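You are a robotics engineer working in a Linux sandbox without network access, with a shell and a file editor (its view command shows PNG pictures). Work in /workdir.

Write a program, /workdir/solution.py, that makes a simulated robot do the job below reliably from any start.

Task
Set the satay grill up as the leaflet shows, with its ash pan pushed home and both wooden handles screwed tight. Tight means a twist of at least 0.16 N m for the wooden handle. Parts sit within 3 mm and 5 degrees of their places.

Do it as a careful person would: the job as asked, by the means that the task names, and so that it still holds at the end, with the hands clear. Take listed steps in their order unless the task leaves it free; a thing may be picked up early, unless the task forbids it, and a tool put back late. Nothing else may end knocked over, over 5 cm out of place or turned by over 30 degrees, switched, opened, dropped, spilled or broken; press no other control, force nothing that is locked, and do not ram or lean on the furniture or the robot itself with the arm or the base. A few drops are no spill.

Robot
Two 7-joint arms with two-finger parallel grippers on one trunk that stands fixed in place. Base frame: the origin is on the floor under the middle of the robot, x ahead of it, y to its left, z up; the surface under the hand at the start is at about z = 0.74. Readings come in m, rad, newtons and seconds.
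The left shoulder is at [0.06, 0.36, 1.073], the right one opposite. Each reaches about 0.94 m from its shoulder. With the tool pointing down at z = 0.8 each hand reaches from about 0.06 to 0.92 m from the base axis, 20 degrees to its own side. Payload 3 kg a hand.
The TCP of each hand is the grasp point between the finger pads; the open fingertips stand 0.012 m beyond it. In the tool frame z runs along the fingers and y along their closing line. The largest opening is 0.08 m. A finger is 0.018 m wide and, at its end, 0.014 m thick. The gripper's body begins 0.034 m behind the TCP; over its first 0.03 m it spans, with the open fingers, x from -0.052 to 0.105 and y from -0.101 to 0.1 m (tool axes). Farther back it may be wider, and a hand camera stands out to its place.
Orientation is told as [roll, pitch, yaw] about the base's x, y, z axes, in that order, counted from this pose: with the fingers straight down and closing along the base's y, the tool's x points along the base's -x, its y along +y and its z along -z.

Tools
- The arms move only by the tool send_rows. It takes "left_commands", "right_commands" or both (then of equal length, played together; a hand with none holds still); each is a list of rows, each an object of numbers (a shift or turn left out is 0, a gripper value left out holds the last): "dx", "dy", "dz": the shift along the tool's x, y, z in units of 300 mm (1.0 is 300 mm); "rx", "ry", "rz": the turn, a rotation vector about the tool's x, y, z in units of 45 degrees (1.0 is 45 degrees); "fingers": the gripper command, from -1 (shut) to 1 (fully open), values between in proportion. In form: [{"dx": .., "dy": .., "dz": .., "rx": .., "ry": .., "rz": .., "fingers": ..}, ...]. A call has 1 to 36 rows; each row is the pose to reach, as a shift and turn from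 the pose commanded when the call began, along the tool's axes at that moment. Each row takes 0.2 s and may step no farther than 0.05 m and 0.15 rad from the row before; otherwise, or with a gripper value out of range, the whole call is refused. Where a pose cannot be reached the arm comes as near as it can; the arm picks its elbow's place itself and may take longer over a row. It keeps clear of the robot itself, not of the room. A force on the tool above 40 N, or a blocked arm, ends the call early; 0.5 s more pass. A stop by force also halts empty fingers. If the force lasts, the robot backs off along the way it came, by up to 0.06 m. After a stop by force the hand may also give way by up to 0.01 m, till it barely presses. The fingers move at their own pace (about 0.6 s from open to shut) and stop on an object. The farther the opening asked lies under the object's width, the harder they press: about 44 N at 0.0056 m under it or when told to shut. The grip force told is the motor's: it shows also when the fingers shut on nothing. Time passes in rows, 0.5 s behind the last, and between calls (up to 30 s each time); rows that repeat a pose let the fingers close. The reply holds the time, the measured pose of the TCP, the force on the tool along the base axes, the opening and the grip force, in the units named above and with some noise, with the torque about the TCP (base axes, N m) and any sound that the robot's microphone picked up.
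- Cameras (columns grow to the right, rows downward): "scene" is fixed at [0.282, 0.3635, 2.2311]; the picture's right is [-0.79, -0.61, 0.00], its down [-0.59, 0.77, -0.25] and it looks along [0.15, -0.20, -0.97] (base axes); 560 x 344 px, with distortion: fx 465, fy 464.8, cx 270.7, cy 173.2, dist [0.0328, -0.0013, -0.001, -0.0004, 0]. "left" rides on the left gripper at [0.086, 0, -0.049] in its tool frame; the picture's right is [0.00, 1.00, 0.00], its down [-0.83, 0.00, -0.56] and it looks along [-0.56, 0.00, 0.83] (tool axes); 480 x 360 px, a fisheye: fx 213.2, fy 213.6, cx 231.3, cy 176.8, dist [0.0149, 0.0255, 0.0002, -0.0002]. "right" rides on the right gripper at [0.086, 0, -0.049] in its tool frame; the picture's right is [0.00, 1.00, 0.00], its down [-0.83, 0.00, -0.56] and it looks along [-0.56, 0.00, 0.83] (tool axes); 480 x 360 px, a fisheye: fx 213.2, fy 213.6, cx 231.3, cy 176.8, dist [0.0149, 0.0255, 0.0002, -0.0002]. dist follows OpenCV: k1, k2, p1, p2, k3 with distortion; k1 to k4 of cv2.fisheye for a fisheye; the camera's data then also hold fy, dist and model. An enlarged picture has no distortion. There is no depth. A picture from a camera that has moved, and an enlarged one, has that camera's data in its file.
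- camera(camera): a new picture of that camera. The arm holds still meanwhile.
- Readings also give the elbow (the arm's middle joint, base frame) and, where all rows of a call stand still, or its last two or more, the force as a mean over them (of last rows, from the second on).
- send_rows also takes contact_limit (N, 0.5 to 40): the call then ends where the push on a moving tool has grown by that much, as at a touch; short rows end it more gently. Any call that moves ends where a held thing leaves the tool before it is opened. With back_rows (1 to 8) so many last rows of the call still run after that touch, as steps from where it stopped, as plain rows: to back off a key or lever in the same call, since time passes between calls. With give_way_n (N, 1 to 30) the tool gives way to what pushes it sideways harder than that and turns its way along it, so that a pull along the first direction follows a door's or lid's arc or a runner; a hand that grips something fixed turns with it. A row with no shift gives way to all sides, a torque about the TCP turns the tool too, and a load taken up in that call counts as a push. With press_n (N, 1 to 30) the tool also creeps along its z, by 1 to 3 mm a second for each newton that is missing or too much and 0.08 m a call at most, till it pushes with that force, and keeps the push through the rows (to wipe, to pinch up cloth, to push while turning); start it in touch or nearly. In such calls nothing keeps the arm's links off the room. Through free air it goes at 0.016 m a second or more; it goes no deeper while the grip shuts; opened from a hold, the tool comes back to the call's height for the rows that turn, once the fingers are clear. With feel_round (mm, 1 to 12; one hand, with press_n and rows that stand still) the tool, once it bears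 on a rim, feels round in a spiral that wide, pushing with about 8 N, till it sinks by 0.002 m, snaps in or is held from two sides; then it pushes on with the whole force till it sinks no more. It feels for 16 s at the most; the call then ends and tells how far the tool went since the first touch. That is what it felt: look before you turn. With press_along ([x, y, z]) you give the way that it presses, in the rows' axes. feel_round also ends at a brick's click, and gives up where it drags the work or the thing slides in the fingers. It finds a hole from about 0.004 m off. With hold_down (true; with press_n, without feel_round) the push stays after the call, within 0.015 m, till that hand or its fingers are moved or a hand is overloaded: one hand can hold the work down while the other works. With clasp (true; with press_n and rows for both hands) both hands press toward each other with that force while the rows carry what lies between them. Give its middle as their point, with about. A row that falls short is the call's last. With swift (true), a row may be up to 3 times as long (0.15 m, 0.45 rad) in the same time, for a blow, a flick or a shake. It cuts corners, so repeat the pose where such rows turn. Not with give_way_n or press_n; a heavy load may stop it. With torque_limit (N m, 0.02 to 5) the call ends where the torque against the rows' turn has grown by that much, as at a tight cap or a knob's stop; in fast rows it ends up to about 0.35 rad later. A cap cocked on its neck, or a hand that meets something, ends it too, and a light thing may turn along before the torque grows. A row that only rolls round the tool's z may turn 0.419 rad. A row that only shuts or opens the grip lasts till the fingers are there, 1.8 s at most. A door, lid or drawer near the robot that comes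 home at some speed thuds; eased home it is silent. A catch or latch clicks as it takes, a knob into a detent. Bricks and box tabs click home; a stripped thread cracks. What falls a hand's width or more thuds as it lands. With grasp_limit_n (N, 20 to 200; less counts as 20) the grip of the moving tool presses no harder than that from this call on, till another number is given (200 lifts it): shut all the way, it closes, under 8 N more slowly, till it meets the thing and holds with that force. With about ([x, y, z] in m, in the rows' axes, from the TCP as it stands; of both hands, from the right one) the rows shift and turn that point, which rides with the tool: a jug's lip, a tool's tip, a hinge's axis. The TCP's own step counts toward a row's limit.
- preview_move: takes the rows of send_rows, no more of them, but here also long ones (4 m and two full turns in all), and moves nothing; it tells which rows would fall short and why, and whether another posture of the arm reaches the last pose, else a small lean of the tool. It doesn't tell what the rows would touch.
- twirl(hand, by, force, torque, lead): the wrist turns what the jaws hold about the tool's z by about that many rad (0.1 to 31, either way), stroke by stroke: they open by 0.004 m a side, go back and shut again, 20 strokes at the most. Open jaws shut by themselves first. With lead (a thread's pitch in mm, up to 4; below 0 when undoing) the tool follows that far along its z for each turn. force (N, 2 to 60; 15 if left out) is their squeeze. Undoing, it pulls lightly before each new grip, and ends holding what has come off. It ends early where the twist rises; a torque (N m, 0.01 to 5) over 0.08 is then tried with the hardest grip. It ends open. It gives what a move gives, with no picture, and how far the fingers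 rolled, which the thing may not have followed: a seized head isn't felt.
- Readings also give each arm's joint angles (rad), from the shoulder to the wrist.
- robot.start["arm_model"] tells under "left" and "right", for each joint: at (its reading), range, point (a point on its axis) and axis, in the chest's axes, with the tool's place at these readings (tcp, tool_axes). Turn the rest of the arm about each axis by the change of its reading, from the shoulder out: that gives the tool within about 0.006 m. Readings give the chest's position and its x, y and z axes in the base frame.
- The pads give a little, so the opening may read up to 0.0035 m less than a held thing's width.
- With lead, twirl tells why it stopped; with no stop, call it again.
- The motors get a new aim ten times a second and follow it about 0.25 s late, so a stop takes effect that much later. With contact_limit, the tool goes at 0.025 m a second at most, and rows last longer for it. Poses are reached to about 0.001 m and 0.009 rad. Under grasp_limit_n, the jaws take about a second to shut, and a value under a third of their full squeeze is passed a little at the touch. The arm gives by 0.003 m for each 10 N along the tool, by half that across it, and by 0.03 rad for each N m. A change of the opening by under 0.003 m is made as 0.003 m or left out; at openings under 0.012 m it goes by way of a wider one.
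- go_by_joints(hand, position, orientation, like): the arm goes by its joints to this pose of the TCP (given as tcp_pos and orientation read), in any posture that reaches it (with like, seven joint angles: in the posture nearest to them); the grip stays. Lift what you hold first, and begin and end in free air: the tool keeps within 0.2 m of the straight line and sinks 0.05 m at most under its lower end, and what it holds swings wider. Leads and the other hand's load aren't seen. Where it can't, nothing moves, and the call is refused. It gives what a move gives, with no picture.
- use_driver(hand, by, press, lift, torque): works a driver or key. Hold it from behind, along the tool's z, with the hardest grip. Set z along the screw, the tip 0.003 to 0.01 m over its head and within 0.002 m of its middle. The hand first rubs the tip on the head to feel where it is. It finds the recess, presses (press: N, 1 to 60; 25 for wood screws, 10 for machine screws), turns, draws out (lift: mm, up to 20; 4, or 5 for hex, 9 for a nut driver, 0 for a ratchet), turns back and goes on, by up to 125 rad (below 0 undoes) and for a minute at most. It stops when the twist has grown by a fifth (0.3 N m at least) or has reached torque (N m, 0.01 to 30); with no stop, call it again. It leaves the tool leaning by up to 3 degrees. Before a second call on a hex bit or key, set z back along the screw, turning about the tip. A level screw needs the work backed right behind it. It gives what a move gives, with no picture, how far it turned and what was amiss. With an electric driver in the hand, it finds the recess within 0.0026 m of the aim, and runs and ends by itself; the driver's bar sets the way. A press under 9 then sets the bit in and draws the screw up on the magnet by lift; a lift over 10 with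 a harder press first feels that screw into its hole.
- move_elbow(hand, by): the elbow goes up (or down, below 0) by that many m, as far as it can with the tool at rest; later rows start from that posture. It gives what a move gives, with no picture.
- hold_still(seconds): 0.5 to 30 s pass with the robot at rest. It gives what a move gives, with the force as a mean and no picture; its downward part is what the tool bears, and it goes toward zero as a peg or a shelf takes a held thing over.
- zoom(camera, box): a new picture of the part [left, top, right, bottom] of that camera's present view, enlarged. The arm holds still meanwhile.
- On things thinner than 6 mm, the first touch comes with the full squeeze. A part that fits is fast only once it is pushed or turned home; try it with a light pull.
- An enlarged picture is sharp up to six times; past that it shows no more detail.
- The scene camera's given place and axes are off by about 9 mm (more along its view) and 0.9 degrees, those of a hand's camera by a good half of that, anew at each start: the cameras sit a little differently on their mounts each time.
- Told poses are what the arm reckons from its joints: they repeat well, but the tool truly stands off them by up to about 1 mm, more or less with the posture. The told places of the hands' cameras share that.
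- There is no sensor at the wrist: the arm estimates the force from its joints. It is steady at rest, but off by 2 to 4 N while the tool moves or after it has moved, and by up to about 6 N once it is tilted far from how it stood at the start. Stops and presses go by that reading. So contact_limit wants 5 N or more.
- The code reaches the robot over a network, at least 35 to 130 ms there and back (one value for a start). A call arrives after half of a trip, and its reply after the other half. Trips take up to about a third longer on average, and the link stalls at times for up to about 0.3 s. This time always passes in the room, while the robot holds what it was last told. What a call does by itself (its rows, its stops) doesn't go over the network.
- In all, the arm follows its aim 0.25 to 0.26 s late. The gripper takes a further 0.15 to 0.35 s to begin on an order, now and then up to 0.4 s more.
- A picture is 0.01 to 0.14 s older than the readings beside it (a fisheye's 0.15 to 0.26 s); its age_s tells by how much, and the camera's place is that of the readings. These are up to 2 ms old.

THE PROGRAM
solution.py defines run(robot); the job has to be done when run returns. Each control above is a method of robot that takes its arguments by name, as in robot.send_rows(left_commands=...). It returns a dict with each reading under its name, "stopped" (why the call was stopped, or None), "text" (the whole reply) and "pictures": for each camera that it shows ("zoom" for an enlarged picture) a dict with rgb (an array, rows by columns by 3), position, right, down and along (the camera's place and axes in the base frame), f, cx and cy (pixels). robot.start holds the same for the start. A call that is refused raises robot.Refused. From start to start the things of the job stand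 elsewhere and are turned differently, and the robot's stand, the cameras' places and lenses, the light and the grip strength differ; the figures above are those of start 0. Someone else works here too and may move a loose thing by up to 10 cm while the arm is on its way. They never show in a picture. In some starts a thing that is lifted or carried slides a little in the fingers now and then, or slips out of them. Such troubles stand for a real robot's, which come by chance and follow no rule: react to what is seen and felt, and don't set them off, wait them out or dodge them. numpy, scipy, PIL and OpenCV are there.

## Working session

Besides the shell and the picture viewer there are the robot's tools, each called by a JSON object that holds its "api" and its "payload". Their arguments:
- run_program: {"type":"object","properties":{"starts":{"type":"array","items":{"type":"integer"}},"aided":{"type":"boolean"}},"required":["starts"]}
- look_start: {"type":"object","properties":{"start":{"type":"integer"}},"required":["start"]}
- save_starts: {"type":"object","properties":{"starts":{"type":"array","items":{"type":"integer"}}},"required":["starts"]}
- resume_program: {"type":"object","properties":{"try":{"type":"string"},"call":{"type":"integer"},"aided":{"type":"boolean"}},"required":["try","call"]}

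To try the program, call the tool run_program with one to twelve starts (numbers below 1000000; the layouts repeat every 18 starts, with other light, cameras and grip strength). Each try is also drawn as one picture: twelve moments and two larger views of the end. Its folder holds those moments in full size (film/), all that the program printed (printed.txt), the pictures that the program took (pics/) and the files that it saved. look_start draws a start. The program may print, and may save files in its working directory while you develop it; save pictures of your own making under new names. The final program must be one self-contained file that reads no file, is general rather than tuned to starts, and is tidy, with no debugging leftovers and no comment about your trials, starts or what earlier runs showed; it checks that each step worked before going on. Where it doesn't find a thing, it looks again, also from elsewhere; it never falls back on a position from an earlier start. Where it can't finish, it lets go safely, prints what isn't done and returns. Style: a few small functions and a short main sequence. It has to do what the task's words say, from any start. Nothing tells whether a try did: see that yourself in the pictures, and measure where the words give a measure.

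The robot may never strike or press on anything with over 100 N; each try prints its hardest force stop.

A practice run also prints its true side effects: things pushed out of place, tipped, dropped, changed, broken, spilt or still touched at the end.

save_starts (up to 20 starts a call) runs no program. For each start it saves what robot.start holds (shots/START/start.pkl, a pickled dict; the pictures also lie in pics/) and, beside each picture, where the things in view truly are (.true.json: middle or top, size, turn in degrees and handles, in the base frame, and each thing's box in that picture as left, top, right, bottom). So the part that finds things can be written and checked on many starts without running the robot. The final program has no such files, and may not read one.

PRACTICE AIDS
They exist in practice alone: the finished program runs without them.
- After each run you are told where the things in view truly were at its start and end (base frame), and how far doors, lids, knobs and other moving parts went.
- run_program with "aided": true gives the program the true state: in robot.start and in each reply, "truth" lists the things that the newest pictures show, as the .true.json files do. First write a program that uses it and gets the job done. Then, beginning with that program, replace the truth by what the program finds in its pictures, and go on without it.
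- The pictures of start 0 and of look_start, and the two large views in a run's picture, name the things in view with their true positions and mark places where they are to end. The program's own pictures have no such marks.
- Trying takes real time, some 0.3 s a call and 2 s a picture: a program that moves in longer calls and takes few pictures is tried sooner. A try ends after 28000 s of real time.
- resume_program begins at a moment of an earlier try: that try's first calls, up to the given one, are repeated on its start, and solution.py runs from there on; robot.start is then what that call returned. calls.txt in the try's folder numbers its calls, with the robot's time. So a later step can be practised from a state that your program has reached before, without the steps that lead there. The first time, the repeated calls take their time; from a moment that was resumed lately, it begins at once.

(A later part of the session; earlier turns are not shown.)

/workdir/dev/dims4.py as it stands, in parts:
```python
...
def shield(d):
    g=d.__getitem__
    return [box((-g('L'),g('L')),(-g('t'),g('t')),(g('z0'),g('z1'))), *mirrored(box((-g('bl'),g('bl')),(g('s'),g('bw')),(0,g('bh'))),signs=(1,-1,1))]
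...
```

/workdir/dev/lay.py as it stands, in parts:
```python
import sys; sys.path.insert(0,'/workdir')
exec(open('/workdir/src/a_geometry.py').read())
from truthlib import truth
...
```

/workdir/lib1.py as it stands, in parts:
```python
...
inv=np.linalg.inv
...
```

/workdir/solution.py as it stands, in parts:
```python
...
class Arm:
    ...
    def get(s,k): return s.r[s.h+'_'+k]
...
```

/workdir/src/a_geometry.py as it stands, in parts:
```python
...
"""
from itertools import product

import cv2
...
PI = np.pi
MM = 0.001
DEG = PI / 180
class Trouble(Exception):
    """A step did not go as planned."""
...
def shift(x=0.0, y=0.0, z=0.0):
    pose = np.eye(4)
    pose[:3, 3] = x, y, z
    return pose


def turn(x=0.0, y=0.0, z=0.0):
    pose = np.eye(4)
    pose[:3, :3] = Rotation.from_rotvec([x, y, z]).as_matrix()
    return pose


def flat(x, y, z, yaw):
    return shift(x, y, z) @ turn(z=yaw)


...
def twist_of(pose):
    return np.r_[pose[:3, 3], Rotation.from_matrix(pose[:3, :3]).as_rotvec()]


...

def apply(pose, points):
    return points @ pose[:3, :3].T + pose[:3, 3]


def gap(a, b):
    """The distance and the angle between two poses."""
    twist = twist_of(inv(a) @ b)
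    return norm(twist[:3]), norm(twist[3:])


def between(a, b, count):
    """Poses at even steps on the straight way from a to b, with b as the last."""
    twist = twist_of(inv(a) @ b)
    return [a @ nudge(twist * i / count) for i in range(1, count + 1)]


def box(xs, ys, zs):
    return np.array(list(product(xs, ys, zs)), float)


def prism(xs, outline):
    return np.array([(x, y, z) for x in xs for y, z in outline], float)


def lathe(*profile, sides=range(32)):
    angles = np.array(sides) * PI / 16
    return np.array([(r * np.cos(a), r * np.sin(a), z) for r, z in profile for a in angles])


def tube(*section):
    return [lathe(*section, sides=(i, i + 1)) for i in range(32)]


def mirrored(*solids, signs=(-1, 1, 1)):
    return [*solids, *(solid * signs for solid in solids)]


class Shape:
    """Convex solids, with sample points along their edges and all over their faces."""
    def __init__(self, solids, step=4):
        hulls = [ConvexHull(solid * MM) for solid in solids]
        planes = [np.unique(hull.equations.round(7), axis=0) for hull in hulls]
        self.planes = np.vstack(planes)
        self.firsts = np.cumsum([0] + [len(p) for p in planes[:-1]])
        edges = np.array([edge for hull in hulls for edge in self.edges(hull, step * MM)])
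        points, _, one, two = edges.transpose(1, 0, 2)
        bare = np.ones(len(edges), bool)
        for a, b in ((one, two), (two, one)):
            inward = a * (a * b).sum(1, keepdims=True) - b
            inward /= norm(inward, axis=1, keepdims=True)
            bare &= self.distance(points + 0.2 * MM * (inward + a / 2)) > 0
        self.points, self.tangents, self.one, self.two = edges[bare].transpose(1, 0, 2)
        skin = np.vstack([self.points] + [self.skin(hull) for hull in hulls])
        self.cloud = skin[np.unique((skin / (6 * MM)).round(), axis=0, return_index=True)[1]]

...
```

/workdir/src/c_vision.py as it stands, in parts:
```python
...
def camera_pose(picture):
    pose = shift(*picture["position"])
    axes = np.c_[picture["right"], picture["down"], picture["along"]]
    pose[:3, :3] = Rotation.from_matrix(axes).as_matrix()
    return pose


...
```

```bash
cd /workdir && python3 - <<'E'
s=open('src/a_geometry.py').read()
s=s.replace('''from itertools import product
''','''from functools import cache
from itertools import product
''')
s=s.replace('''def apply(pose, points):
    return points @ pose[:3, :3].T + pose[:3, 3]
''','''def apply(pose, points):
    return points @ pose[..., :3, :3].swapaxes(-1, -2) + pose[..., None, :3, 3]


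def dot(a, b):
    return (a * b).sum(-1, keepdims=True)


def unit(vectors):
    return vectors / (norm(vectors, axis=-1, keepdims=True) + 1e-9)
''')
s=s.replace('''        hulls = [ConvexHull(solid * MM) for solid in solids]
''','''        self.solids = [solid * MM for solid in solids]
        hulls = [ConvexHull(solid) for solid in self.solids]
''')
open('src/a_geometry.py','w').write(s)
E
cat > src/b_shapes.py <<'E'

# ---------------------------------------------------------------- the parts and the hand

def tooth(a, b):
    return prism((137, 140), [(a, 105), (a, 113), (a + 3, 117), (b - 3, 117), (b, 113), (b, 105)])


# x runs along the grill, y from the ash pan's slot to the clips of the wind shield.
GRILL = Shape([
    box((-140, 140), (-52, 52), (30.3, 33.5)),
    box((-137, 137), (49, 52), (33.5, 105)),
    box((-92, 92), (-52, -49), (56.3, 105)),
    *mirrored(
        box((92, 137), (-52, -49), (33.5, 105)),
        box((137, 140), (-52, 52), (33.5, 105)),
        tooth(-52, -36), tooth(-24, 24), tooth(36, 52),
        box((92, 95), (-49, 49), (33.5, 60.7)),
        box((129.5, 137), (-49, 49), (60, 64)),
        box((140, 212), (-14, 14), (76.5, 80)),
        lathe((4, 80), (4, 92.8), (3, 94), sides=range(0, 32, 2)) + (197, 0, 0),
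        box((118, 136), (37, 50.7), (0, 30.3)),
        box((118, 136), (-50.7, -37), (0, 30.3)),
        prism((108, 130), [(57.7, 64), (60.4, 64), (60.4, 106), (57.7, 96)])),
    box((118, 140), (-60, -52), (54.2, 57.4)),
    lathe((31.1, 54.2), (31.1, 57.4)) + (138, -88, 0),
    *(wall + (138, -88, 0) for wall in tube((27, 57.4), (28.3, 72), (31.1, 72), (31.1, 57.4)))])
PAN = Shape([
    box((-98, 98), (-3, 0), (0, 24)),
    box((-14, 14), (-28.5, -3), (2, 21.5)),
    box((-89, 89), (0, 94), (0, 2)),
    box((-89, 89), (91.5, 94), (2, 17)),
    *mirrored(box((86.5, 89), (0, 91.5), (2, 17)))])
GRATE = Shape([
    box((-134, 134), (-46.5, 46.5), (0, 4)),
    box((-3.5, 3.5), (-24, 24), (4, 33)),
    *mirrored(box((25, 116), (16.5, 20.5), (4, 7)), box((25, 116), (-20.5, -16.5), (4, 7)))])
LOG = Shape([prism((-50, 50), [(-9.8, 0), (9.8, 0), (19.6, 17), (9.8, 34), (-9.8, 34), (-19.6, 17)])], 3)
BAR = Shape([box((-143, 143), (-4.8, 4.8), (4.2, 13.8)), *mirrored(box((143, 153), (-8.6, 8.6), (0.4, 17.6)))])
SHIELD = Shape([box((-125, 125), (-1.8, 1.8), (0, 79.5))])
BLOCK = Shape(mirrored(box((-80, 80), (3.5, 22), (0, 25)), signs=(1, -1, 1)))
POT = Shape([lathe((26, 0), (26, 43)), *tube((23, 43), (23, 48), (26, 48), (26, 43))])
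LID = Shape([lathe((19, 0), (21, 7)), lathe((26.3, 7), (26.3, 10)), lathe((7.9, 10), (7.9, 28), (6, 30))], 3)
HANDLE = Shape([lathe((12, 0), (12, 18)), lathe((12, 18), (16, 24), (16, 46), (12.7, 52))], 2)


@cache
def hand_shape(opening):
    """The hand in the tool's frame, for an opening in whole millimetres."""
    y = opening / 2
    finger = [box((-9.5, 9.5), (y, y + 15), (-7, 12)),
              np.vstack([box((-9.5, 9.5), (y + 8, y + 15), (-7,)), box((-11, 11), (y + 15, y + 26), (-23, -34))])]
    return Shape([
        *mirrored(*finger, signs=(1, -1, 1)),
        np.vstack([box((-20, 20), (-104, 104), (-33,)), box((-32, 32), (-104, 104), (-125,))]),
        box((-55, -28), (-18, 18), (-83, -44)),
        prism((-17, 17), [(25, -85), (25, -98), (92, -84), (110, -69), (95, -45)])[:, [1, 0, 2]],
        lathe((50, -100), (50, -300), sides=range(0, 32, 4))], 8)
E
cat > src/e_arms.py <<'E'

# ---------------------------------------------------------------- arms

DOWN = turn(y=PI)
CAMERA = shift(0.086, 0, -0.049) @ turn(y=-0.597) @ turn(z=PI / 2)
SHOULDER = np.array([0.06, 0.36, 1.073])
UPPER_ARM, FOREARM, WRIST_OFFSET, WRIST_TO_TCP = 0.3266, 0.3928, 0.088, 0.207
HAND_BALLS = np.array([(0, -60, -70), (0, 60, -70), (60, 0, -70), (0, 0, -140), (0, 0, -200), (0, 0, -260)]) * MM
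BALL_RADIUS = 0.058


def angle_about(axis, a, b):
    return np.arctan2(dot(np.cross(a, b), axis), dot(a, b))


class Posture:
    """How an arm stands at each of many tool poses, with its elbow on top: its joints, balls
    that cover it, and its slack (under 0: out of reach; 1: at ease)."""

    def __init__(self, side, tools):
        shoulder, along = SHOULDER * (1, side, 1), tools[..., :3, 2]
        flange = tools[..., :3, 3] - WRIST_TO_TCP * along - shoulder
        forearm, up = unit(flange), np.array([0, 0, 1])
        for _ in range(12):
            out = unit(forearm - dot(forearm, along) * along)
            wrist = flange - WRIST_OFFSET * out
            span, ahead = norm(wrist, axis=-1, keepdims=True), unit(wrist * (1, 1, 0))
            rise = np.arcsin(wrist[..., 2:] / span)
            at_shoulder, at_wrist = (np.arccos(np.clip((a * a + span * span - b * b) / (2 * a * span), -1, 1))
                                     for a, b in ((UPPER_ARM, FOREARM), (FOREARM, UPPER_ARM)))
            pitch, before = rise - at_wrist - 0.212, forearm
            forearm = unit(forearm + np.cos(pitch) * ahead + np.sin(pitch) * up)
        roll = angle_about(forearm, forearm[..., 2:] * forearm - up, along - dot(along, forearm) * forearm)
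        bend = np.arccos(np.clip(dot(forearm, along), -1, 1))
        twist = (side * angle_about(-along, out, -tools[..., :3, 0]) + 1.25 * PI) % (2 * PI) - PI
        self.joints = np.concatenate([
            -side * np.arctan2(ahead[..., 1:2], ahead[..., :1]), 1.315 - rise - at_shoulder, 0 * span,
            0.467 + at_shoulder + at_wrist, -side * roll, bend, twist - PI / 4], -1)
        self.slack = np.concatenate([
            (0.706 - span) / 0.03, (span - 0.25) / 0.05, (2.2 - abs(roll)) / 0.6, (bend - 0.3) / 0.3,
            (2.7 - abs(twist)) / 0.6, 2 - 200 * norm(forearm - before, axis=-1, keepdims=True)], -1).min(-1).clip(max=1)
        elbow = UPPER_ARM * (np.cos(rise + at_shoulder) * ahead + np.sin(rise + at_shoulder) * up)
        links = np.stack([shoulder + elbow + t * (wrist - elbow) for t in np.linspace(0, 1, 7)], -2)
        self.balls = np.concatenate([links, apply(tools, HAND_BALLS)], -2)

    def apart(self, balls):
        """How far the arm stays from the balls of the other one."""
        return norm(self.balls[..., None, :] - balls[..., None, :, :], axis=-1).min((-1, -2)) - 2 * BALL_RADIUS


def straight(a, b, step=0.035):
    distance, angle = gap(a, b)
    return between(a, b, int(max(distance / step, angle / 0.11)) + 1)


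def sweep(a, b, long_way=False):
    """Poses on the straight way from a to b that turn about the vertical and lean evenly."""
    ends = []
    for pose in (a, b):
        w, x, y, z = Rotation.from_matrix((pose @ DOWN)[:3, :3]).as_quat(scalar_first=True)
        yaw = 2 * np.arctan2(z, w)
        ends.append(np.r_[pose[:3, 3], yaw, twist_of(turn(z=-yaw) @ pose @ DOWN)[3:5]])
    change = ends[1] - ends[0]
    change[3] = (change[3] + PI) % (2 * PI) - PI
    change[3] -= long_way * np.sign(change[3]) * 2 * PI
    count = int(max(norm(change[:3]) / 0.035, norm(change[3:]) / 0.11)) + 1
    steps = (ends[0] + change * i / count for i in range(1, count + 1))
    return [flat(*step[:4]) @ turn(*step[4:]) @ DOWN for step in steps]


def row(move):
    twist = twist_of(move) / ([0.3] * 3 + [PI / 4] * 3)
    return dict(zip(("dx", "dy", "dz", "rx", "ry", "rz"), map(float, twist)))


class Link:
    """The robot's controls, with its newest readings."""

    def __init__(self, robot):
        self.robot, self.readings = robot, dict(robot.start)

    def call(self, control, **arguments):
        try:
            reply = getattr(self.robot, control)(**arguments)
        except self.robot.Refused as refusal:
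            raise Trouble(f"the robot refused {control}: {refusal}") from None
        self.readings.update(reply)
        return reply

    def drive(self, paths, opening=None, **options):
        """Leads each arm through its poses. Tells why the move was stopped, if it was."""
        fingers = {} if opening is None else {"fingers": opening / 0.04 - 1}
        paths = {arm: [*path, path[-1]] for arm, path in paths.items()}
        for first in range(0, max(map(len, paths.values())), 36):
            commands = {f"{arm.name}_commands": [row(inv(arm.pose) @ pose) | fingers for pose in path[first:first + 36]]
                        for arm, path in paths.items()}
            stopped = self.call("send_rows", **commands, **options)["stopped"]
            if stopped:
                return stopped
        return None


class Arm:
    """One arm with its gripper and its camera."""

    def __init__(self, link, name, side):
        self.link, self.name, self.side = link, name, side
        self.lens = link.readings["pictures"][name]
        self.mount_error = np.eye(4)
        self.load = None

    def reading(self, key):
        return self.link.readings[f"{self.name}_{key}"]

    @property
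    def pose(self):
        pose = shift(*self.reading("tcp_pos"))
        pose[:3, :3] = Rotation.from_euler("xyz", self.reading("orientation")).as_matrix()
        return pose @ DOWN

    @property
    def hand(self):
        return hand_shape(2 * round(self.reading("opening") / (2 * MM)))

    def posture(self, tools):
        return Posture(self.side, np.asarray(tools))

    def follow(self, path, opening=None, **options):
        stopped = self.link.drive({self: path}, opening, **options)
        distance, angle = gap(self.pose, path[-1])
        if stopped or distance > 0.012 or angle > 0.06:
            raise Trouble(f"the {self.name} hand did not get where it was sent ({stopped})")

    def settle(self, target):
        """Goes straight to a near pose and takes out what is left of the error."""
        for _ in range(3):
            self.follow(straight(self.pose, target, 0.015))
            distance, angle = gap(self.pose, target)
            if distance < 0.6 * MM and angle < 0.35 * DEG:
                return

    def feel(self, target, limit=10):
        """Goes slowly toward a pose till it is there or touches; tells how far it fell short."""
        self.link.drive({self: straight(self.pose, target, 0.004)}, contact_limit=limit)
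        return gap(self.pose, target)[0]

    def grip(self, opening):
        self.link.call("send_rows", **{f"{self.name}_commands": [{"fingers": opening / 0.04 - 1}]})
        return self.reading("opening")
E
cat > dev/load.py <<'E'
import sys,pickle,time,glob; sys.path.insert(0,'/workdir')
def source(parts='abcdefgh'): return ''.join(open(f).read() for f in sorted(glob.glob('/workdir/src/[%s]_*.py'%parts)))
E
cat > dev/t_ik.py <<'E'
exec(open('/workdir/dev/load.py').read()); t=time.time(); exec(source('abce')); print(time.time()-t)
print(CAMERA.round(3), len(hand_shape(40).cloud), len(GRILL.cloud),len(GRILL.points))
class R: pass
for s in range(4):
    r=R(); r.start=pickle.load(open(f'/workdir/shots/{s}/start.pkl','rb')); L=Link(r)
    for n,sd in (('left',1),('right',-1)):
        a=Arm(L,n,sd); P=a.posture([a.pose]); print(P.joints.round(2),a.reading('joint angles'),P.slack, (twist_of(inv(a.pose@CAMERA)@camera_pose(a.lens))*1000).round(1))
# check against the arm model
def fk(m,q):
    T=np.eye(4)
    for i in range(7):
        p=np.array(m['point'][i]); T=T@shift(*p)@turn(*(np.array(m['axis'][i])*(q[i]-m['at'][i])))@shift(*-p)
    M=shift(*m['tcp']); M[:3,:3]=np.array(m['tool_axes']).T; return shift(z=1.073)@T@M
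rng=np.random.default_rng(0)
for n,sd in (('left',1),('right',-1)):
    T=np.array([flat(rng.uniform(.4,.9),sd*rng.uniform(-.2,.6),rng.uniform(.76,1.1),rng.uniform(-PI,PI))@DOWN@turn(y=rng.uniform(-1.2,1.2)) for _ in range(2000)])
    t=time.time(); P=Posture(sd,T); print(time.time()-t,(P.slack>0).mean())
    E=np.array([gap(fk(r.start['arm_model'][n],q),M) for q,M,s in zip(P.joints,T,P.slack) if s>0]); print(E.max(0),E.mean(0))
E
python3 dev/t_ik.py
```

```text
0.8562178611755371
[[ 0.    -0.827 -0.562  0.086]
 [ 1.     0.     0.     0.   ]
 [ 0.    -0.562  0.827 -0.049]
 [ 0.     0.     0.     1.   ]] 4838 5400 1947
[[ 0.14 -0.13  0.    2.12 -0.    1.15  0.15]] [0.086, -0.127, 0.056, 2.124, 0.007, 1.147, 0.14] [1.] [ 0.4  0.1 -0.2  0.1 -0.1  1.8]
[[ 0.31  0.06  0.    2.02 -0.    1.06  0.31]] [0.23, 0.061, 0.086, 2.016, -0.005, 1.065, 0.318] [1.] [-0.3 -0.4 -0.1 -0.2  0.2  1.2]
[[ 0.5  -0.08  0.    2.12 -0.    1.1   0.5 ]] [0.387, -0.079, 0.115, 2.121, 0.01, 1.1, 0.497] [1.] [ 0.  -0.5 -0.1 -2.3  1.1  2. ]
[[ 0.09  0.01  0.    2.08 -0.    1.05  0.09]] [0.072, 0.012, 0.017, 2.082, 0.0, 1.047, 0.089] [1.] [-0.4  0.8  0.6 -2.1  1.   3.3]
[[ 0.14 -0.3   0.    2.31 -0.    1.13  0.14]] [0.045, -0.302, 0.082, 2.314, 0.028, 1.129, 0.115] [1.] [-0.2 -0.3 -0.3  1.3 -0.4 -1.2]
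[[ 0.32  0.24  0.    1.81 -0.    1.09  0.32]] [0.236, 0.237, 0.091, 1.812, -0.024, 1.093, 0.333] [1.] [-0.6  1.1  0.9  1.  -0.7 -0.8]
[[ 0.31  0.28  0.    1.8  -0.    1.06  0.31]] [0.215, 0.288, 0.099, 1.794, -0.031, 1.061, 0.326] [1.] [-0.2  0.3  0.1  0.5  0.7 -1.5]
[[ 0.22 -0.41  0.    2.62  0.    0.93  0.22]] [0.127, -0.408, 0.094, 2.62, 0.047, 0.93, 0.185] [1.] [ 0.7  0.7  0.5  1.1  0.6 -0.6]
0.006649494171142578 0.539
[0.29447568 3.13856133] [0.00064144 0.00366394]
0.0067327022552490234 0.5435
[0.00047515 0.00106881] [0.00027956 0.00088358]
```

```bash
cd /workdir && python3 - <<'E'
s=open('src/e_arms.py').read()
s=s.replace('''            pitch, before = rise - at_wrist - 0.212, forearm
''','''            pitch = rise - at_wrist - 0.212
''')
s=s.replace('''        roll = angle_about(forearm, forearm[..., 2:] * forearm - up, along - dot(along, forearm) * forearm)
''','''        unsettled = norm(out - unit(forearm - dot(forearm, along) * along), axis=-1, keepdims=True)
        roll = angle_about(forearm, forearm[..., 2:] * forearm - up, along - dot(along, forearm) * forearm)
''')
s=s.replace("2 - 200 * norm(forearm - before, axis=-1, keepdims=True)], -1)","2 - 200 * unsettled], -1)")
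open('src/e_arms.py','w').write(s)
E
python3 dev/t_ik.py | tail -4
cat > dev/body_survey.py <<'E'

import pickle
def run(robot):
    link=Link(robot); arms=[Arm(link,'left',1),Arm(link,'right',-1)]; out=[]
    def go(arm,T):
        for lw in (False,True):
            p=sweep(arm.pose,T,lw); P=arm.posture(p); q=np.r_[arm.posture([arm.pose]).joints[:,6],P.joints[:,6]]
            if P.slack.min()>0 and abs(np.diff(q)).max()<0.6: arm.follow(p); return
        raise Trouble('no way %s'%T)
    def snap(arm,tag):
        r=link.call('camera',camera=arm.name); out.append(dict(tag=tag,hand=arm.name,pic=r['pictures'][arm.name],tool=arm.pose,opening=arm.reading('opening'),truth=r.get('truth'),q=arm.reading('joint angles'),other=arms[arm is arms[0]].pose)); print(arm.name,tag,arm.reading('joint angles'))
    park=lambda a: flat(0.40,0.05+a.side*0.5,1.08,-a.side*0.95)@DOWN@turn(y=-0.35)
    for a in arms: go(a,park(a))
    for a in arms:
        s=a.side; snap(a,'park')
        for k,(x,y,z,yaw) in enumerate([(0.5,0.52,1.08,0),(0.73,0.42,1.05,-90),(0.73,0.06,1.03,-180),(0.62,-0.08,1.03,55),(0.52,0.12,1.05,0)]):
            go(a,flat(x,s*y+0.03,z,s*yaw*DEG)@DOWN); snap(a,k)
        if s==1:
            r=link.call('zoom',camera='left',box=[120,190,360,359]); out.append(dict(tag='leaflet',pic=r['pictures']['zoom']))
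        else:
            link.call('hold_still',seconds=0.5); snap(a,'again')
        go(a,park(a))
    pickle.dump(out,open('survey.pkl','wb'))
E
cat src/a_*.py src/b_*.py src/c_*.py src/e_*.py dev/body_survey.py > solution.py; python3 -c "
exec(open('solution.py').read())
print((flat(0,0,0,0)@DOWN@turn(y=-0.35)).round(2))"
```

```text
0.006140232086181641 0.539
[0.29447568 3.13856133] [0.00064144 0.00366394]
0.006247758865356445 0.5435
[0.00047515 0.00106881] [0.00027956 0.00088358]
[[-0.94  0.    0.34  0.  ]
 [ 0.    1.    0.    0.  ]
 [-0.34  0.   -0.94  0.  ]
 [ 0.    0.    0.    1.  ]]
```

```bash
cd /workdir && cat >> dev/t_ik.py <<'E'
    for q,M,s in zip(P.joints,T,P.slack):
        if s>0 and gap(fk(r.start['arm_model'][n],q),M)[0]>0.01: print(q,M.round(2),s)
E
python3 dev/t_ik.py | tail -8
```

```text
[0.29447568 3.13856133] [0.00064144 0.00366394]
[-0.11451422  0.30132306  0.          2.85809262 -0.90538249  1.11602837
 -0.01633531] [[ 0.31 -0.72  0.62  0.41]
 [-0.32 -0.7  -0.64  0.28]
 [ 0.89  0.   -0.45  0.79]
 [ 0.    0.    0.    1.  ]] 0.4152514503233451
0.006785392761230469 0.5435
[0.00047515 0.00106881] [0.00027956 0.00088358]
```

{"api": "run_program", "payload": {"starts": [0,1,2,3,4,5,6,7,8], "aided": true}}

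```text
start 0: the program ran to its end; ended at 59 s after 31 calls; force stops 0; side effects: none; picture: runs/012_start0/film.png
truly, at the start (base frame, m): satay grill middle [0.686, 0.1, 0.798], turned -90.0 degrees; ash pan middle [0.508, 0.099, 0.752], turned -84.0 degrees; fire grate middle [0.668, 0.404, 0.757], turned 1.0 degrees; charcoal log middle [0.488, 0.344, 0.757], turned -89.0 degrees; skewer bar middle [0.828, 0.066, 0.749], turned 89.0 degrees; charcoal log middle [0.559, 0.283, 0.757], turned -106.0 degrees; skewer bar middle [0.676, -0.196, 0.749], turned -173.0 degrees; wind shield middle [0.618, 0.548, 0.788], turned -23.0 degrees; basting pot middle [0.504, -0.063, 0.764], turned -172.0 degrees; basting pot lid middle [0.482, -0.29, 0.755], turned 123.0 degrees; wooden handle middle [0.649, -0.412, 0.756], turned -153.0 degrees; wooden handle middle [0.665, -0.328, 0.756], turned -154.0 degrees; slotted block middle [0.618, 0.548, 0.753], turned -113.0 degrees
truly, at the end (base frame, m): satay grill middle [0.686, 0.1, 0.798], turned -90.0 degrees; ash pan middle [0.508, 0.099, 0.752], turned -84.0 degrees; fire grate middle [0.668, 0.404, 0.757], turned 1.0 degrees; charcoal log middle [0.488, 0.344, 0.757], turned -89.0 degrees; skewer bar middle [0.828, 0.066, 0.749], turned 89.0 degrees; charcoal log middle [0.559, 0.283, 0.757], turned -106.0 degrees; skewer bar middle [0.676, -0.196, 0.749], turned -173.0 degrees; wind shield middle [0.618, 0.548, 0.788], turned -23.0 degrees; basting pot middle [0.504, -0.063, 0.764], turned -172.0 degrees; basting pot lid middle [0.482, -0.29, 0.755], turned 123.0 degrees; wooden handle middle [0.649, -0.412, 0.756], turned -153.0 degrees; wooden handle middle [0.665, -0.328,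 0.756], turned -154.0 degrees; slotted block middle [0.618, 0.548, 0.753], turned -113.0 degrees
left park [0.047, -0.621, -0.642, 2.573, -0.005, 1.049, -1.457]
left 0 [-0.098, -0.216, -0.293, 2.279, -0.075, 1.077, -0.346]
left 1 [-0.028, 0.414, -0.126, 1.555, 0.054, 1.178, -1.738]
left 2 [0.236, 0.602, 0.206, 1.323, -0.126, 1.227, -2.693]
left 3 [0.89, 0.511, -0.326, 1.485, 0.169, 1.175, 1.499]
left 4 [0.766, -0.106, -0.332, 2.243, -0.04, 1.002, 0.456]
right park [0.127, -0.778, -0.501, 2.73, -0.021, 0.997, -1.204]
right 0 [-0.063, -0.278, -0.211, 2.346, -0.068, 1.068, -0.232]
right 1 [0.026, 0.393, -0.084, 1.588, 0.035, 1.164, -1.635]
right 2 [0.304, 0.707, 0.239, 1.148, -0.162, 1.304, -2.609]
right 3 [0.923, 0.653, -0.325, 1.257, 0.208, 1.264, 1.555]
right 4 [0.833, -0.024, -0.302, 2.155, -0.007, 1.007, 0.532]
right again [0.834, -0.023, -0.302, 2.154, -0.007, 1.009, 0.534]

start 1: the program ran to its end; ended at 59 s after 31 calls; force stops 0; side effects: none; picture: runs/012_start1/film.png
truly, at the start (base frame, m): satay grill middle [0.673, 0.057, 0.798], turned -91.0 degrees; ash pan middle [0.49, 0.062, 0.752], turned -91.0 degrees; fire grate middle [0.687, 0.353, 0.757], turned 2.0 degrees; charcoal log middle [0.44, 0.264, 0.757], turned -54.0 degrees; skewer bar middle [0.603, -0.211, 0.749], turned 174.0 degrees; charcoal log middle [0.525, 0.232, 0.757], turned -95.0 degrees; skewer bar middle [0.634, -0.295, 0.749], turned 10.0 degrees; wind shield middle [0.563, 0.495, 0.788], turned -35.0 degrees; basting pot middle [0.598, -0.409, 0.764], turned -162.0 degrees; basting pot lid middle [0.48, -0.393, 0.755], turned 54.0 degrees; wooden handle middle [0.52, -0.132, 0.756], turned -51.0 degrees; wooden handle middle [0.757, -0.426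, 0.756], turned -169.0 degrees
truly, at the end (base frame, m): satay grill middle [0.673, 0.057, 0.798], turned -91.0 degrees; ash pan middle [0.49, 0.062, 0.752], turned -91.0 degrees; fire grate middle [0.687, 0.353, 0.757], turned 2.0 degrees; charcoal log middle [0.44, 0.264, 0.757], turned -54.0 degrees; skewer bar middle [0.603, -0.211, 0.749], turned 174.0 degrees; charcoal log middle [0.525, 0.232, 0.757], turned -95.0 degrees; skewer bar middle [0.634, -0.295, 0.749], turned 10.0 degrees; wind shield middle [0.563, 0.495, 0.788], turned -35.0 degrees; basting pot middle [0.598, -0.409, 0.764], turned -162.0 degrees; basting pot lid middle [0.48, -0.393, 0.755], turned 54.0 degrees; wooden handle middle [0.52, -0.132, 0.756], turned -51.0 degrees; wooden handle middle [0.757, -0.426, 0.756], turned -169.0 degrees; slotted block middle [0.563, 0.495, 0.753], turned -125.0 degrees
left park [0.236, -0.731, -0.808, 2.573, -0.183, 1.059, -1.307]
left 0 [0.129, -0.239, -0.506, 2.278, -0.131, 1.079, -0.304]
left 1 [0.173, 0.433, -0.372, 1.56, 0.169, 1.176, -1.805]
left 2 [0.379, 0.6, 0.005, 1.311, -0.003, 1.237, -2.761]
left 3 [1.089, 0.565, -0.592, 1.473, 0.326, 1.206, 1.405]
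left 4 [1.051, -0.126, -0.609, 2.25, -0.084, 0.995, 0.492]
right park [0.065, -0.752, -0.442, 2.726, 0.04, 1.002, -1.255]
right 0 [-0.143, -0.278, -0.134, 2.347, -0.045, 1.066, -0.25]
right 1 [-0.038, 0.393, -0.009, 1.583, 0.003, 1.166, -1.62]
right 2 [0.241, 0.728, 0.342, 1.134, -0.23, 1.312, -2.581]
right 3 [0.864, 0.641, -0.243, 1.262, 0.161, 1.255, 1.58]
right 4 [0.75, -0.023, -0.215, 2.149, -0.014, 1.016, 0.545]
right again [0.75, -0.021, -0.215, 2.149, -0.014, 1.016, 0.546]

start 2: the program ran to its end; ended at 58 s after 31 calls; force stops 0; side effects: none; picture: runs/012_start2/film.png
truly, at the start (base frame, m): satay grill middle [0.793, 0.162, 0.798], turned -97.0 degrees; ash pan middle [0.547, 0.136, 0.752], turned 97.0 degrees; fire grate middle [0.668, 0.46, 0.757], turned 0.0 degrees; charcoal log middle [0.542, 0.318, 0.757], turned -108.0 degrees; skewer bar middle [0.743, -0.106, 0.749], turned -4.0 degrees; charcoal log middle [0.618, 0.339, 0.757], turned -91.0 degrees; skewer bar middle [0.734, -0.178, 0.749], turned -1.0 degrees; wind shield middle [0.702, 0.575, 0.788], turned 12.0 degrees; basting pot middle [0.557, -0.014, 0.764], turned 179.0 degrees; basting pot lid middle [0.646, -0.231, 0.755], turned -1.0 degrees; wooden handle middle [0.519, -0.216, 0.756], turned 30.0 degrees; wooden handle middle [0.7, -0.34, 0.756], turned -104.0 degrees
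truly, at the end (base frame, m): satay grill middle [0.793, 0.162, 0.798], turned -97.0 degrees; ash pan middle [0.547, 0.136, 0.752], turned 97.0 degrees; fire grate middle [0.668, 0.46, 0.757], turned 0.0 degrees; charcoal log middle [0.542, 0.318, 0.757], turned -108.0 degrees; skewer bar middle [0.743, -0.106, 0.749], turned -4.0 degrees; charcoal log middle [0.618, 0.339, 0.757], turned -91.0 degrees; skewer bar middle [0.734, -0.178, 0.749], turned -1.0 degrees; wind shield middle [0.702, 0.575, 0.788], turned 12.0 degrees; basting pot middle [0.557, -0.014, 0.764], turned 179.0 degrees; basting pot lid middle [0.646, -0.231, 0.755], turned -1.0 degrees; wooden handle middle [0.519, -0.216, 0.756], turned 30.0 degrees; wooden handle middle [0.7, -0.34, 0.756], turned -104.0 degrees; slotted block middle [0.702, 0.575, 0.753], turned -78.0 degrees
left park [0.072, -0.632, -0.665, 2.571, -0.028, 1.051, -1.435]
left 0 [-0.072, -0.225, -0.319, 2.285, -0.086, 1.068, -0.344]
left 1 [-0.009, 0.417, -0.154, 1.552, 0.075, 1.183, -1.751]
left 2 [0.25, 0.606, 0.187, 1.316, -0.122, 1.229, -2.697]
left 3 [0.902, 0.506, -0.34, 1.496, 0.18, 1.168, 1.489]
left 4 [0.826, -0.11, -0.389, 2.241, -0.056, 1.005, 0.466]
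right park [0.077, -0.759, -0.452, 2.728, 0.026, 0.998, -1.241]
right 0 [-0.124, -0.276, -0.155, 2.344, -0.047, 1.07, -0.251]
right 1 [-0.023, 0.391, -0.024, 1.587, 0.01, 1.164, -1.621]
right 2 [0.25, 0.723, 0.328, 1.141, -0.223, 1.314, -2.585]
right 3 [0.878, 0.641, -0.257, 1.267, 0.159, 1.251, 1.58]
right 4 [0.761, -0.024, -0.227, 2.152, -0.003, 1.011, 0.538]
right again [0.761, -0.023, -0.227, 2.15, -0.003, 1.011, 0.538]

start 3: the program ran to its end; ended at 60 s after 31 calls; force stops 0; side effects: none; picture: runs/012_start3/film.png
truly, at the start (base frame, m): satay grill middle [0.702, 0.014, 0.798], turned -89.0 degrees; ash pan middle [0.463, 0.04, 0.752], turned -95.0 degrees; fire grate middle [0.591, 0.361, 0.757], turned -4.0 degrees; charcoal log middle [0.412, 0.304, 0.757], turned -98.0 degrees; skewer bar middle [0.662, -0.44, 0.749], turned 57.0 degrees; charcoal log middle [0.529, 0.226, 0.757], turned -98.0 degrees; skewer bar middle [0.57, -0.234, 0.749], turned 1.0 degrees; wind shield middle [0.685, 0.502, 0.788], turned -33.0 degrees; basting pot middle [0.452, -0.138, 0.764], turned -132.0 degrees; basting pot lid middle [0.501, -0.459, 0.755], turned 103.0 degrees; wooden handle middle [0.77, -0.265, 0.756], turned 110.0 degrees; wooden handle middle [0.442, -0.376, 0.756], turned -3.0 degrees; grill leaflet middle [0.931, 0.14, 0.873], turned -96.0 degrees; slotted block middle [0.685, 0.502, 0.753], turned -123.0 degrees
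truly, at the end (base frame, m): satay grill middle [0.702, 0.014, 0.798], turned -89.0 degrees; ash pan middle [0.463, 0.04, 0.752], turned -95.0 degrees; fire grate middle [0.591, 0.361, 0.757], turned -4.0 degrees; charcoal log middle [0.412, 0.304, 0.757], turned -98.0 degrees; skewer bar middle [0.662, -0.44, 0.749], turned 57.0 degrees; charcoal log middle [0.529, 0.226, 0.757], turned -98.0 degrees; skewer bar middle [0.57, -0.234, 0.749], turned 1.0 degrees; wind shield middle [0.685, 0.502, 0.788], turned -33.0 degrees; basting pot middle [0.452, -0.138, 0.764], turned -132.0 degrees; basting pot lid middle [0.501, -0.459, 0.755], turned 103.0 degrees; wooden handle middle [0.77, -0.265, 0.756], turned 110.0 degrees; wooden handle middle [0.442, -0.376, 0.756], turned -3.0 degrees; slotted block middle [0.685, 0.502, 0.753], turned -123.0 degrees
left park [-0.03, -0.59, -0.571, 2.571, 0.047, 1.051, -1.497]
left 0 [-0.175, -0.213, -0.223, 2.279, -0.051, 1.07, -0.368]
left 1 [-0.087, 0.41, -0.059, 1.56, 0.028, 1.171, -1.717]
left 2 [0.161, 0.616, 0.311, 1.318, -0.192, 1.243, -2.662]
left 3 [0.822, 0.501, -0.239, 1.485, 0.127, 1.173, 1.52]
left 4 [0.681, -0.103, -0.248, 2.243, -0.03, 0.998, 0.447]
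right park [0.187, -0.803, -0.559, 2.728, -0.075, 1.002, -1.159]
right 0 [0.01, -0.279, -0.281, 2.339, -0.084, 1.075, -0.223]
right 1 [0.08, 0.398, -0.148, 1.583, 0.059, 1.166, -1.644]
right 2 [0.333, 0.698, 0.195, 1.162, -0.138, 1.288, -2.625]
right 3 [0.981, 0.667, -0.414, 1.255, 0.267, 1.271, 1.529]
right 4 [0.929, -0.023, -0.398, 2.149, -0.01, 1.014, 0.534]
right again [0.93, -0.021, -0.398, 2.149, -0.01, 1.014, 0.536]

start 4: the program ran to its end; ended at 58 s after 31 calls; force stops 0; side effects: none; picture: runs/012_start4/film.png
truly, at the start (base frame, m): satay grill middle [0.747, 0.127, 0.798], turned -88.0 degrees; ash pan middle [0.511, 0.152, 0.752], turned -90.0 degrees; fire grate middle [0.691, 0.462, 0.757], turned 5.0 degrees; charcoal log middle [0.499, 0.391, 0.757], turned -74.0 degrees; skewer bar middle [0.657, -0.122, 0.749], turned -2.0 degrees; charcoal log middle [0.594, 0.318, 0.757], turned -79.0 degrees; skewer bar middle [0.653, -0.203, 0.749], turned -9.0 degrees; wind shield middle [0.682, 0.604, 0.788], turned -17.0 degrees; basting pot middle [0.534, -0.039, 0.764], turned -150.0 degrees; basting pot lid middle [0.613, -0.285, 0.755], turned -111.0 degrees; wooden handle middle [0.505, -0.355, 0.756], turned -22.0 degrees; wooden handle middle [0.739, -0.294, 0.756], turned 176.0 degrees
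truly, at the end (base frame, m): satay grill middle [0.747, 0.127, 0.798], turned -88.0 degrees; ash pan middle [0.511, 0.152, 0.752], turned -90.0 degrees; fire grate middle [0.691, 0.462, 0.757], turned 5.0 degrees; charcoal log middle [0.499, 0.391, 0.757], turned -74.0 degrees; skewer bar middle [0.657, -0.122, 0.749], turned -2.0 degrees; charcoal log middle [0.594, 0.318, 0.757], turned -79.0 degrees; skewer bar middle [0.653, -0.203, 0.749], turned -9.0 degrees; wind shield middle [0.682, 0.604, 0.788], turned -17.0 degrees; basting pot middle [0.534, -0.039, 0.764], turned -150.0 degrees; basting pot lid middle [0.613, -0.285, 0.755], turned -111.0 degrees; wooden handle middle [0.505, -0.355, 0.756], turned -22.0 degrees; wooden handle middle [0.739, -0.294, 0.756], turned 176.0 degrees; slotted block middle [0.682, 0.604, 0.753], turned -107.0 degrees
left park [0.18, -0.691, -0.757, 2.573, -0.127, 1.054, -1.356]
left 0 [0.058, -0.23, -0.44, 2.279, -0.11, 1.075, -0.321]
left 1 [0.12, 0.426, -0.311, 1.557, 0.141, 1.18, -1.787]
left 2 [0.339, 0.593, 0.061, 1.325, -0.04, 1.225, -2.738]
left 3 [1.044, 0.545, -0.525, 1.484, 0.284, 1.189, 1.429]
left 4 [0.976, -0.119, -0.536, 2.244, -0.072, 1.004, 0.483]
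right park [0.113, -0.775, -0.487, 2.73, -0.012, 0.998, -1.211]
right 0 [-0.077, -0.274, -0.201, 2.34, -0.059, 1.077, -0.241]
right 1 [0.012, 0.391, -0.066, 1.587, 0.03, 1.161, -1.637]
right 2 [0.298, 0.721, 0.25, 1.131, -0.173, 1.312, -2.606]
right 3 [0.923, 0.649, -0.323, 1.264, 0.202, 1.257, 1.559]
right 4 [0.831, -0.023, -0.298, 2.147, -0.009, 1.014, 0.531]
right again [0.831, -0.021, -0.298, 2.147, -0.009, 1.016, 0.534]

start 5: the program ran to its end; ended at 60 s after 31 calls; force stops 0; side effects: none; picture: runs/012_start5/film.png
truly, at the start (base frame, m): satay grill middle [0.79, 0.044, 0.798], turned -97.0 degrees; ash pan middle [0.573, 0.066, 0.752], turned 86.0 degrees; fire grate middle [0.696, 0.364, 0.757], turned 1.0 degrees; charcoal log middle [0.537, 0.248, 0.757], turned -80.0 degrees; skewer bar middle [0.711, -0.21, 0.749], turned 0.0 degrees; charcoal log middle [0.621, 0.243, 0.757], turned -80.0 degrees; skewer bar middle [0.652, -0.26, 0.749], turned 1.0 degrees; wind shield middle [0.749, 0.48, 0.788], turned 7.0 degrees; basting pot middle [0.576, -0.152, 0.764], turned 179.0 degrees; basting pot lid middle [0.713, -0.458, 0.755], turned 13.0 degrees; wooden handle middle [0.579, -0.375, 0.756], turned -65.0 degrees; wooden handle middle [0.681, -0.32, 0.756], turned 13.0 degrees
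truly, at the end (base frame, m): satay grill middle [0.79, 0.044, 0.798], turned -97.0 degrees; ash pan middle [0.573, 0.066, 0.752], turned 86.0 degrees; fire grate middle [0.696, 0.364, 0.757], turned 1.0 degrees; charcoal log middle [0.537, 0.248, 0.757], turned -80.0 degrees; skewer bar middle [0.711, -0.21, 0.749], turned 0.0 degrees; charcoal log middle [0.621, 0.243, 0.757], turned -80.0 degrees; skewer bar middle [0.652, -0.26, 0.749], turned 1.0 degrees; wind shield middle [0.749, 0.48, 0.788], turned 7.0 degrees; basting pot middle [0.576, -0.152, 0.764], turned 179.0 degrees; basting pot lid middle [0.713, -0.458, 0.755], turned 13.0 degrees; wooden handle middle [0.579, -0.375, 0.756], turned -65.0 degrees; wooden handle middle [0.681, -0.32, 0.756], turned 13.0 degrees
left park [0.019, -0.609, -0.618, 2.571, 0.012, 1.049, -1.47]
left 0 [-0.124, -0.218, -0.271, 2.283, -0.066, 1.07, -0.356]
left 1 [-0.047, 0.41, -0.105, 1.56, 0.049, 1.173, -1.737]
left 2 [0.213, 0.611, 0.236, 1.309, -0.143, 1.241, -2.684]
left 3 [0.874, 0.504, -0.304, 1.492, 0.155, 1.169, 1.504]
left 4 [0.744, -0.108, -0.311, 2.246, -0.033, 0.997, 0.449]
right park [0.154, -0.789, -0.527, 2.728, -0.045, 1.0, -1.183]
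right 0 [-0.031, -0.279, -0.241, 2.344, -0.077, 1.073, -0.229]
right 1 [0.047, 0.394, -0.11, 1.585, 0.049, 1.162, -1.648]
right 2 [0.321, 0.717, 0.216, 1.133, -0.155, 1.311, -2.613]
right 3 [0.935, 0.648, -0.342, 1.271, 0.218, 1.251, 1.545]
right 4 [0.897, -0.026, -0.363, 2.155, -0.01, 1.009, 0.545]
right again [0.897, -0.026, -0.363, 2.155, -0.01, 1.009, 0.546]

start 6: the program ran to its end; ended at 59 s after 31 calls; force stops 0; side effects: none; picture: runs/012_start6/film.png
truly, at the start (base frame, m): satay grill middle [0.682, 0.049, 0.798], turned -95.0 degrees; ash pan middle [0.484, 0.035, 0.752], turned -92.0 degrees; fire grate middle [0.615, 0.366, 0.757], turned 2.0 degrees; charcoal log middle [0.438, 0.235, 0.757], turned -92.0 degrees; skewer bar middle [0.585, -0.215, 0.749], turned 0.0 degrees; charcoal log middle [0.519, 0.231, 0.757], turned -66.0 degrees; skewer bar middle [0.607, -0.281, 0.749], turned -174.0 degrees; wind shield middle [0.521, 0.493, 0.788], turned 24.0 degrees; basting pot middle [0.517, -0.114, 0.764], turned -81.0 degrees; basting pot lid middle [0.45, -0.438, 0.755], turned -51.0 degrees; wooden handle middle [0.568, -0.375, 0.756], turned -77.0 degrees; wooden handle middle [0.629, -0.431, 0.756], turned 109.0 degrees; grill leaflet middle [0.933, 0.038, 0.873], turned -90.0 degrees
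truly, at the end (base frame, m): satay grill middle [0.682, 0.049, 0.798], turned -95.0 degrees; ash pan middle [0.484, 0.035, 0.752], turned -92.0 degrees; fire grate middle [0.615, 0.366, 0.757], turned 2.0 degrees; charcoal log middle [0.438, 0.235, 0.757], turned -92.0 degrees; skewer bar middle [0.585, -0.215, 0.749], turned 0.0 degrees; charcoal log middle [0.519, 0.231, 0.757], turned -66.0 degrees; skewer bar middle [0.607, -0.281, 0.749], turned -174.0 degrees; wind shield middle [0.521, 0.493, 0.788], turned 24.0 degrees; basting pot middle [0.517, -0.114, 0.764], turned -81.0 degrees; basting pot lid middle [0.45, -0.438, 0.755], turned -51.0 degrees; wooden handle middle [0.568, -0.375, 0.756], turned -77.0 degrees; wooden handle middle [0.629, -0.431, 0.756], turned 109.0 degrees; slotted block middle [0.521, 0.493, 0.753], turned -66.0 degrees
left park [0.086, -0.641, -0.679, 2.574, -0.04, 1.049, -1.426]
left 0 [-0.052, -0.223, -0.335, 2.283, -0.087, 1.072, -0.337]
left 1 [0.003, 0.417, -0.168, 1.555, 0.077, 1.178, -1.751]
left 2 [0.255, 0.599, 0.178, 1.323, -0.11, 1.232, -2.7]
left 3 [0.934, 0.517, -0.384, 1.487, 0.206, 1.176, 1.473]
left 4 [0.827, -0.112, -0.391, 2.248, -0.051, 0.997, 0.464]
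right park [0.047, -0.75, -0.428, 2.728, 0.056, 1.002, -1.267]
right 0 [-0.164, -0.276, -0.119, 2.347, -0.037, 1.068, -0.262]
right 1 [-0.054, 0.393, 0.012, 1.588, -0.012, 1.161, -1.607]
right 2 [0.232, 0.735, 0.36, 1.127, -0.246, 1.323, -2.576]
right 3 [0.859, 0.642, -0.23, 1.257, 0.148, 1.262, 1.588]
right 4 [0.733, -0.021, -0.201, 2.15, -0.005, 1.009, 0.531]
right again [0.733, -0.019, -0.201, 2.149, -0.005, 1.011, 0.531]

start 7: the program ran to its end; ended at 57 s after 31 calls; force stops 0; side effects: none; picture: runs/012_start7/film.png
truly, at the start (base frame, m): satay grill middle [0.745, 0.122, 0.798], turned 89.0 degrees; ash pan middle [0.544, 0.113, 0.752], turned -88.0 degrees; fire grate middle [0.675, 0.419, 0.757], turned 3.0 degrees; charcoal log middle [0.482, 0.321, 0.757], turned -87.0 degrees; skewer bar middle [0.629, -0.165, 0.749], turned -7.0 degrees; charcoal log middle [0.594, 0.281, 0.757], turned -93.0 degrees; skewer bar middle [0.641, -0.219, 0.749], turned -1.0 degrees; wind shield middle [0.603, 0.544, 0.788], turned 9.0 degrees; basting pot middle [0.521, -0.091, 0.764], turned -9.0 degrees; basting pot lid middle [0.579, -0.285, 0.755], turned 116.0 degrees; wooden handle middle [0.709, -0.322, 0.756], turned -19.0 degrees; wooden handle middle [0.76, -0.434, 0.756], turned -55.0 degrees
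truly, at the end (base frame, m): satay grill middle [0.745, 0.122, 0.798], turned 89.0 degrees; ash pan middle [0.544, 0.113, 0.752], turned -88.0 degrees; fire grate middle [0.675, 0.419, 0.757], turned 3.0 degrees; charcoal log middle [0.482, 0.321, 0.757], turned -87.0 degrees; skewer bar middle [0.629, -0.165, 0.749], turned -7.0 degrees; charcoal log middle [0.594, 0.281, 0.757], turned -93.0 degrees; skewer bar middle [0.641, -0.219, 0.749], turned -1.0 degrees; wind shield middle [0.603, 0.544, 0.788], turned 9.0 degrees; basting pot middle [0.521, -0.091, 0.764], turned -9.0 degrees; basting pot lid middle [0.579, -0.285, 0.755], turned 116.0 degrees; wooden handle middle [0.709, -0.322, 0.756], turned -19.0 degrees; wooden handle middle [0.76, -0.434, 0.756], turned -55.0 degrees; slotted block middle [0.603, 0.544, 0.753], turned -81.0 degrees
left park [0.129, -0.66, -0.714, 2.571, -0.079, 1.054, -1.395]
left 0 [-0.003, -0.229, -0.384, 2.285, -0.094, 1.066, -0.333]
left 1 [0.044, 0.424, -0.215, 1.55, 0.094, 1.183, -1.756]
left 2 [0.281, 0.59, 0.14, 1.33, -0.082, 1.225, -2.721]
left 3 [0.969, 0.524, -0.428, 1.487, 0.229, 1.18, 1.464]
left 4 [0.873, -0.11, -0.435, 2.243, -0.054, 0.997, 0.468]
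right park [0.143, -0.784, -0.517, 2.728, -0.031, 1.0, -1.196]
right 0 [-0.047, -0.279, -0.227, 2.342, -0.068, 1.072, -0.234]
right 1 [0.038, 0.394, -0.098, 1.588, 0.031, 1.159, -1.632]
right 2 [0.309, 0.707, 0.234, 1.148, -0.157, 1.302, -2.613]
right 3 [0.93, 0.654, -0.335, 1.258, 0.216, 1.264, 1.553]
right 4 [0.845, -0.023, -0.312, 2.155, -0.009, 1.002, 0.538]
right again [0.845, -0.023, -0.312, 2.155, -0.009, 1.004, 0.538]

start 8: the program ran to its end; ended at 60 s after 31 calls; force stops 0; side effects: none; picture: runs/012_start8/film.png
truly, at the start (base frame, m): satay grill middle [0.73, 0.164, 0.798], turned 87.0 degrees; ash pan middle [0.507, 0.142, 0.752], turned -92.0 degrees; fire grate middle [0.634, 0.467, 0.757], turned 0.0 degrees; charcoal log middle [0.48, 0.313, 0.757], turned 120.0 degrees; skewer bar middle [0.642, -0.113, 0.749], turned 2.0 degrees; charcoal log middle [0.567, 0.341, 0.757], turned -95.0 degrees; skewer bar middle [0.77, -0.306, 0.749], turned 106.0 degrees; wind shield middle [0.715, 0.605, 0.788], turned -17.0 degrees; basting pot middle [0.562, -0.013, 0.764], turned 14.0 degrees; basting pot lid middle [0.496, -0.244, 0.755], turned -1.0 degrees; wooden handle middle [0.669, -0.202, 0.756], turned 149.0 degrees; wooden handle middle [0.582, -0.214, 0.756], turned 38.0 degrees; grill leaflet middle [0.979, 0.272, 0.873], turned -87.0 degrees
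truly, at the end (base frame, m): satay grill middle [0.73, 0.164, 0.798], turned 87.0 degrees; ash pan middle [0.507, 0.142, 0.752], turned -92.0 degrees; fire grate middle [0.634, 0.467, 0.757], turned 0.0 degrees; charcoal log middle [0.48, 0.313, 0.757], turned 120.0 degrees; skewer bar middle [0.642, -0.113, 0.749], turned 2.0 degrees; charcoal log middle [0.567, 0.341, 0.757], turned -95.0 degrees; skewer bar middle [0.77, -0.306, 0.749], turned 106.0 degrees; wind shield middle [0.715, 0.605, 0.788], turned -17.0 degrees; basting pot middle [0.562, -0.013, 0.764], turned 14.0 degrees; basting pot lid middle [0.496, -0.244, 0.755], turned -1.0 degrees; wooden handle middle [0.669, -0.202, 0.756], turned 149.0 degrees; wooden handle middle [0.582, -0.214, 0.756], turned 38.0 degrees
left park [-0.009, -0.6, -0.593, 2.574, 0.035, 1.049, -1.492]
left 0 [-0.157, -0.215, -0.239, 2.281, -0.061, 1.072, -0.356]
left 1 [-0.075, 0.415, -0.072, 1.553, 0.035, 1.18, -1.731]
left 2 [0.171, 0.614, 0.297, 1.316, -0.185, 1.236, -2.66]
left 3 [0.857, 0.503, -0.283, 1.491, 0.15, 1.168, 1.51]
left 4 [0.724, -0.106, -0.291, 2.243, -0.042, 1.002, 0.457]
right park [0.138, -0.784, -0.51, 2.73, -0.03, 0.998, -1.196]
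right 0 [-0.051, -0.274, -0.222, 2.339, -0.068, 1.079, -0.232]
right 1 [0.033, 0.391, -0.091, 1.588, 0.037, 1.159, -1.637]
right 2 [0.312, 0.714, 0.229, 1.138, -0.157, 1.309, -2.613]
right 3 [0.925, 0.658, -0.333, 1.251, 0.215, 1.272, 1.552]
right 4 [0.845, -0.023, -0.311, 2.154, -0.01, 1.009, 0.541]
right again [0.846, -0.023, -0.311, 2.152, -0.01, 1.009, 0.543]
```

```bash
cd /workdir && sed -i "s/(span - 0.25) \/ 0.05/(pitch + 1.5) \/ 0.2/" src/e_arms.py && sed -i "s/; print(arm.name,tag,arm.reading('joint angles'))//" dev/body_survey.py && sed -i "s/; print(arm.name,tag,arm.reading('joint angles'))//" solution.py && python3 dev/t_ik.py | tail -4
```

```text
0.005890607833862305 0.5395
[0.00057751 0.0009462 ] [0.00036851 0.00075318]
0.00571441650390625 0.544
[0.00047515 0.00106881] [0.00027953 0.00088357]
```

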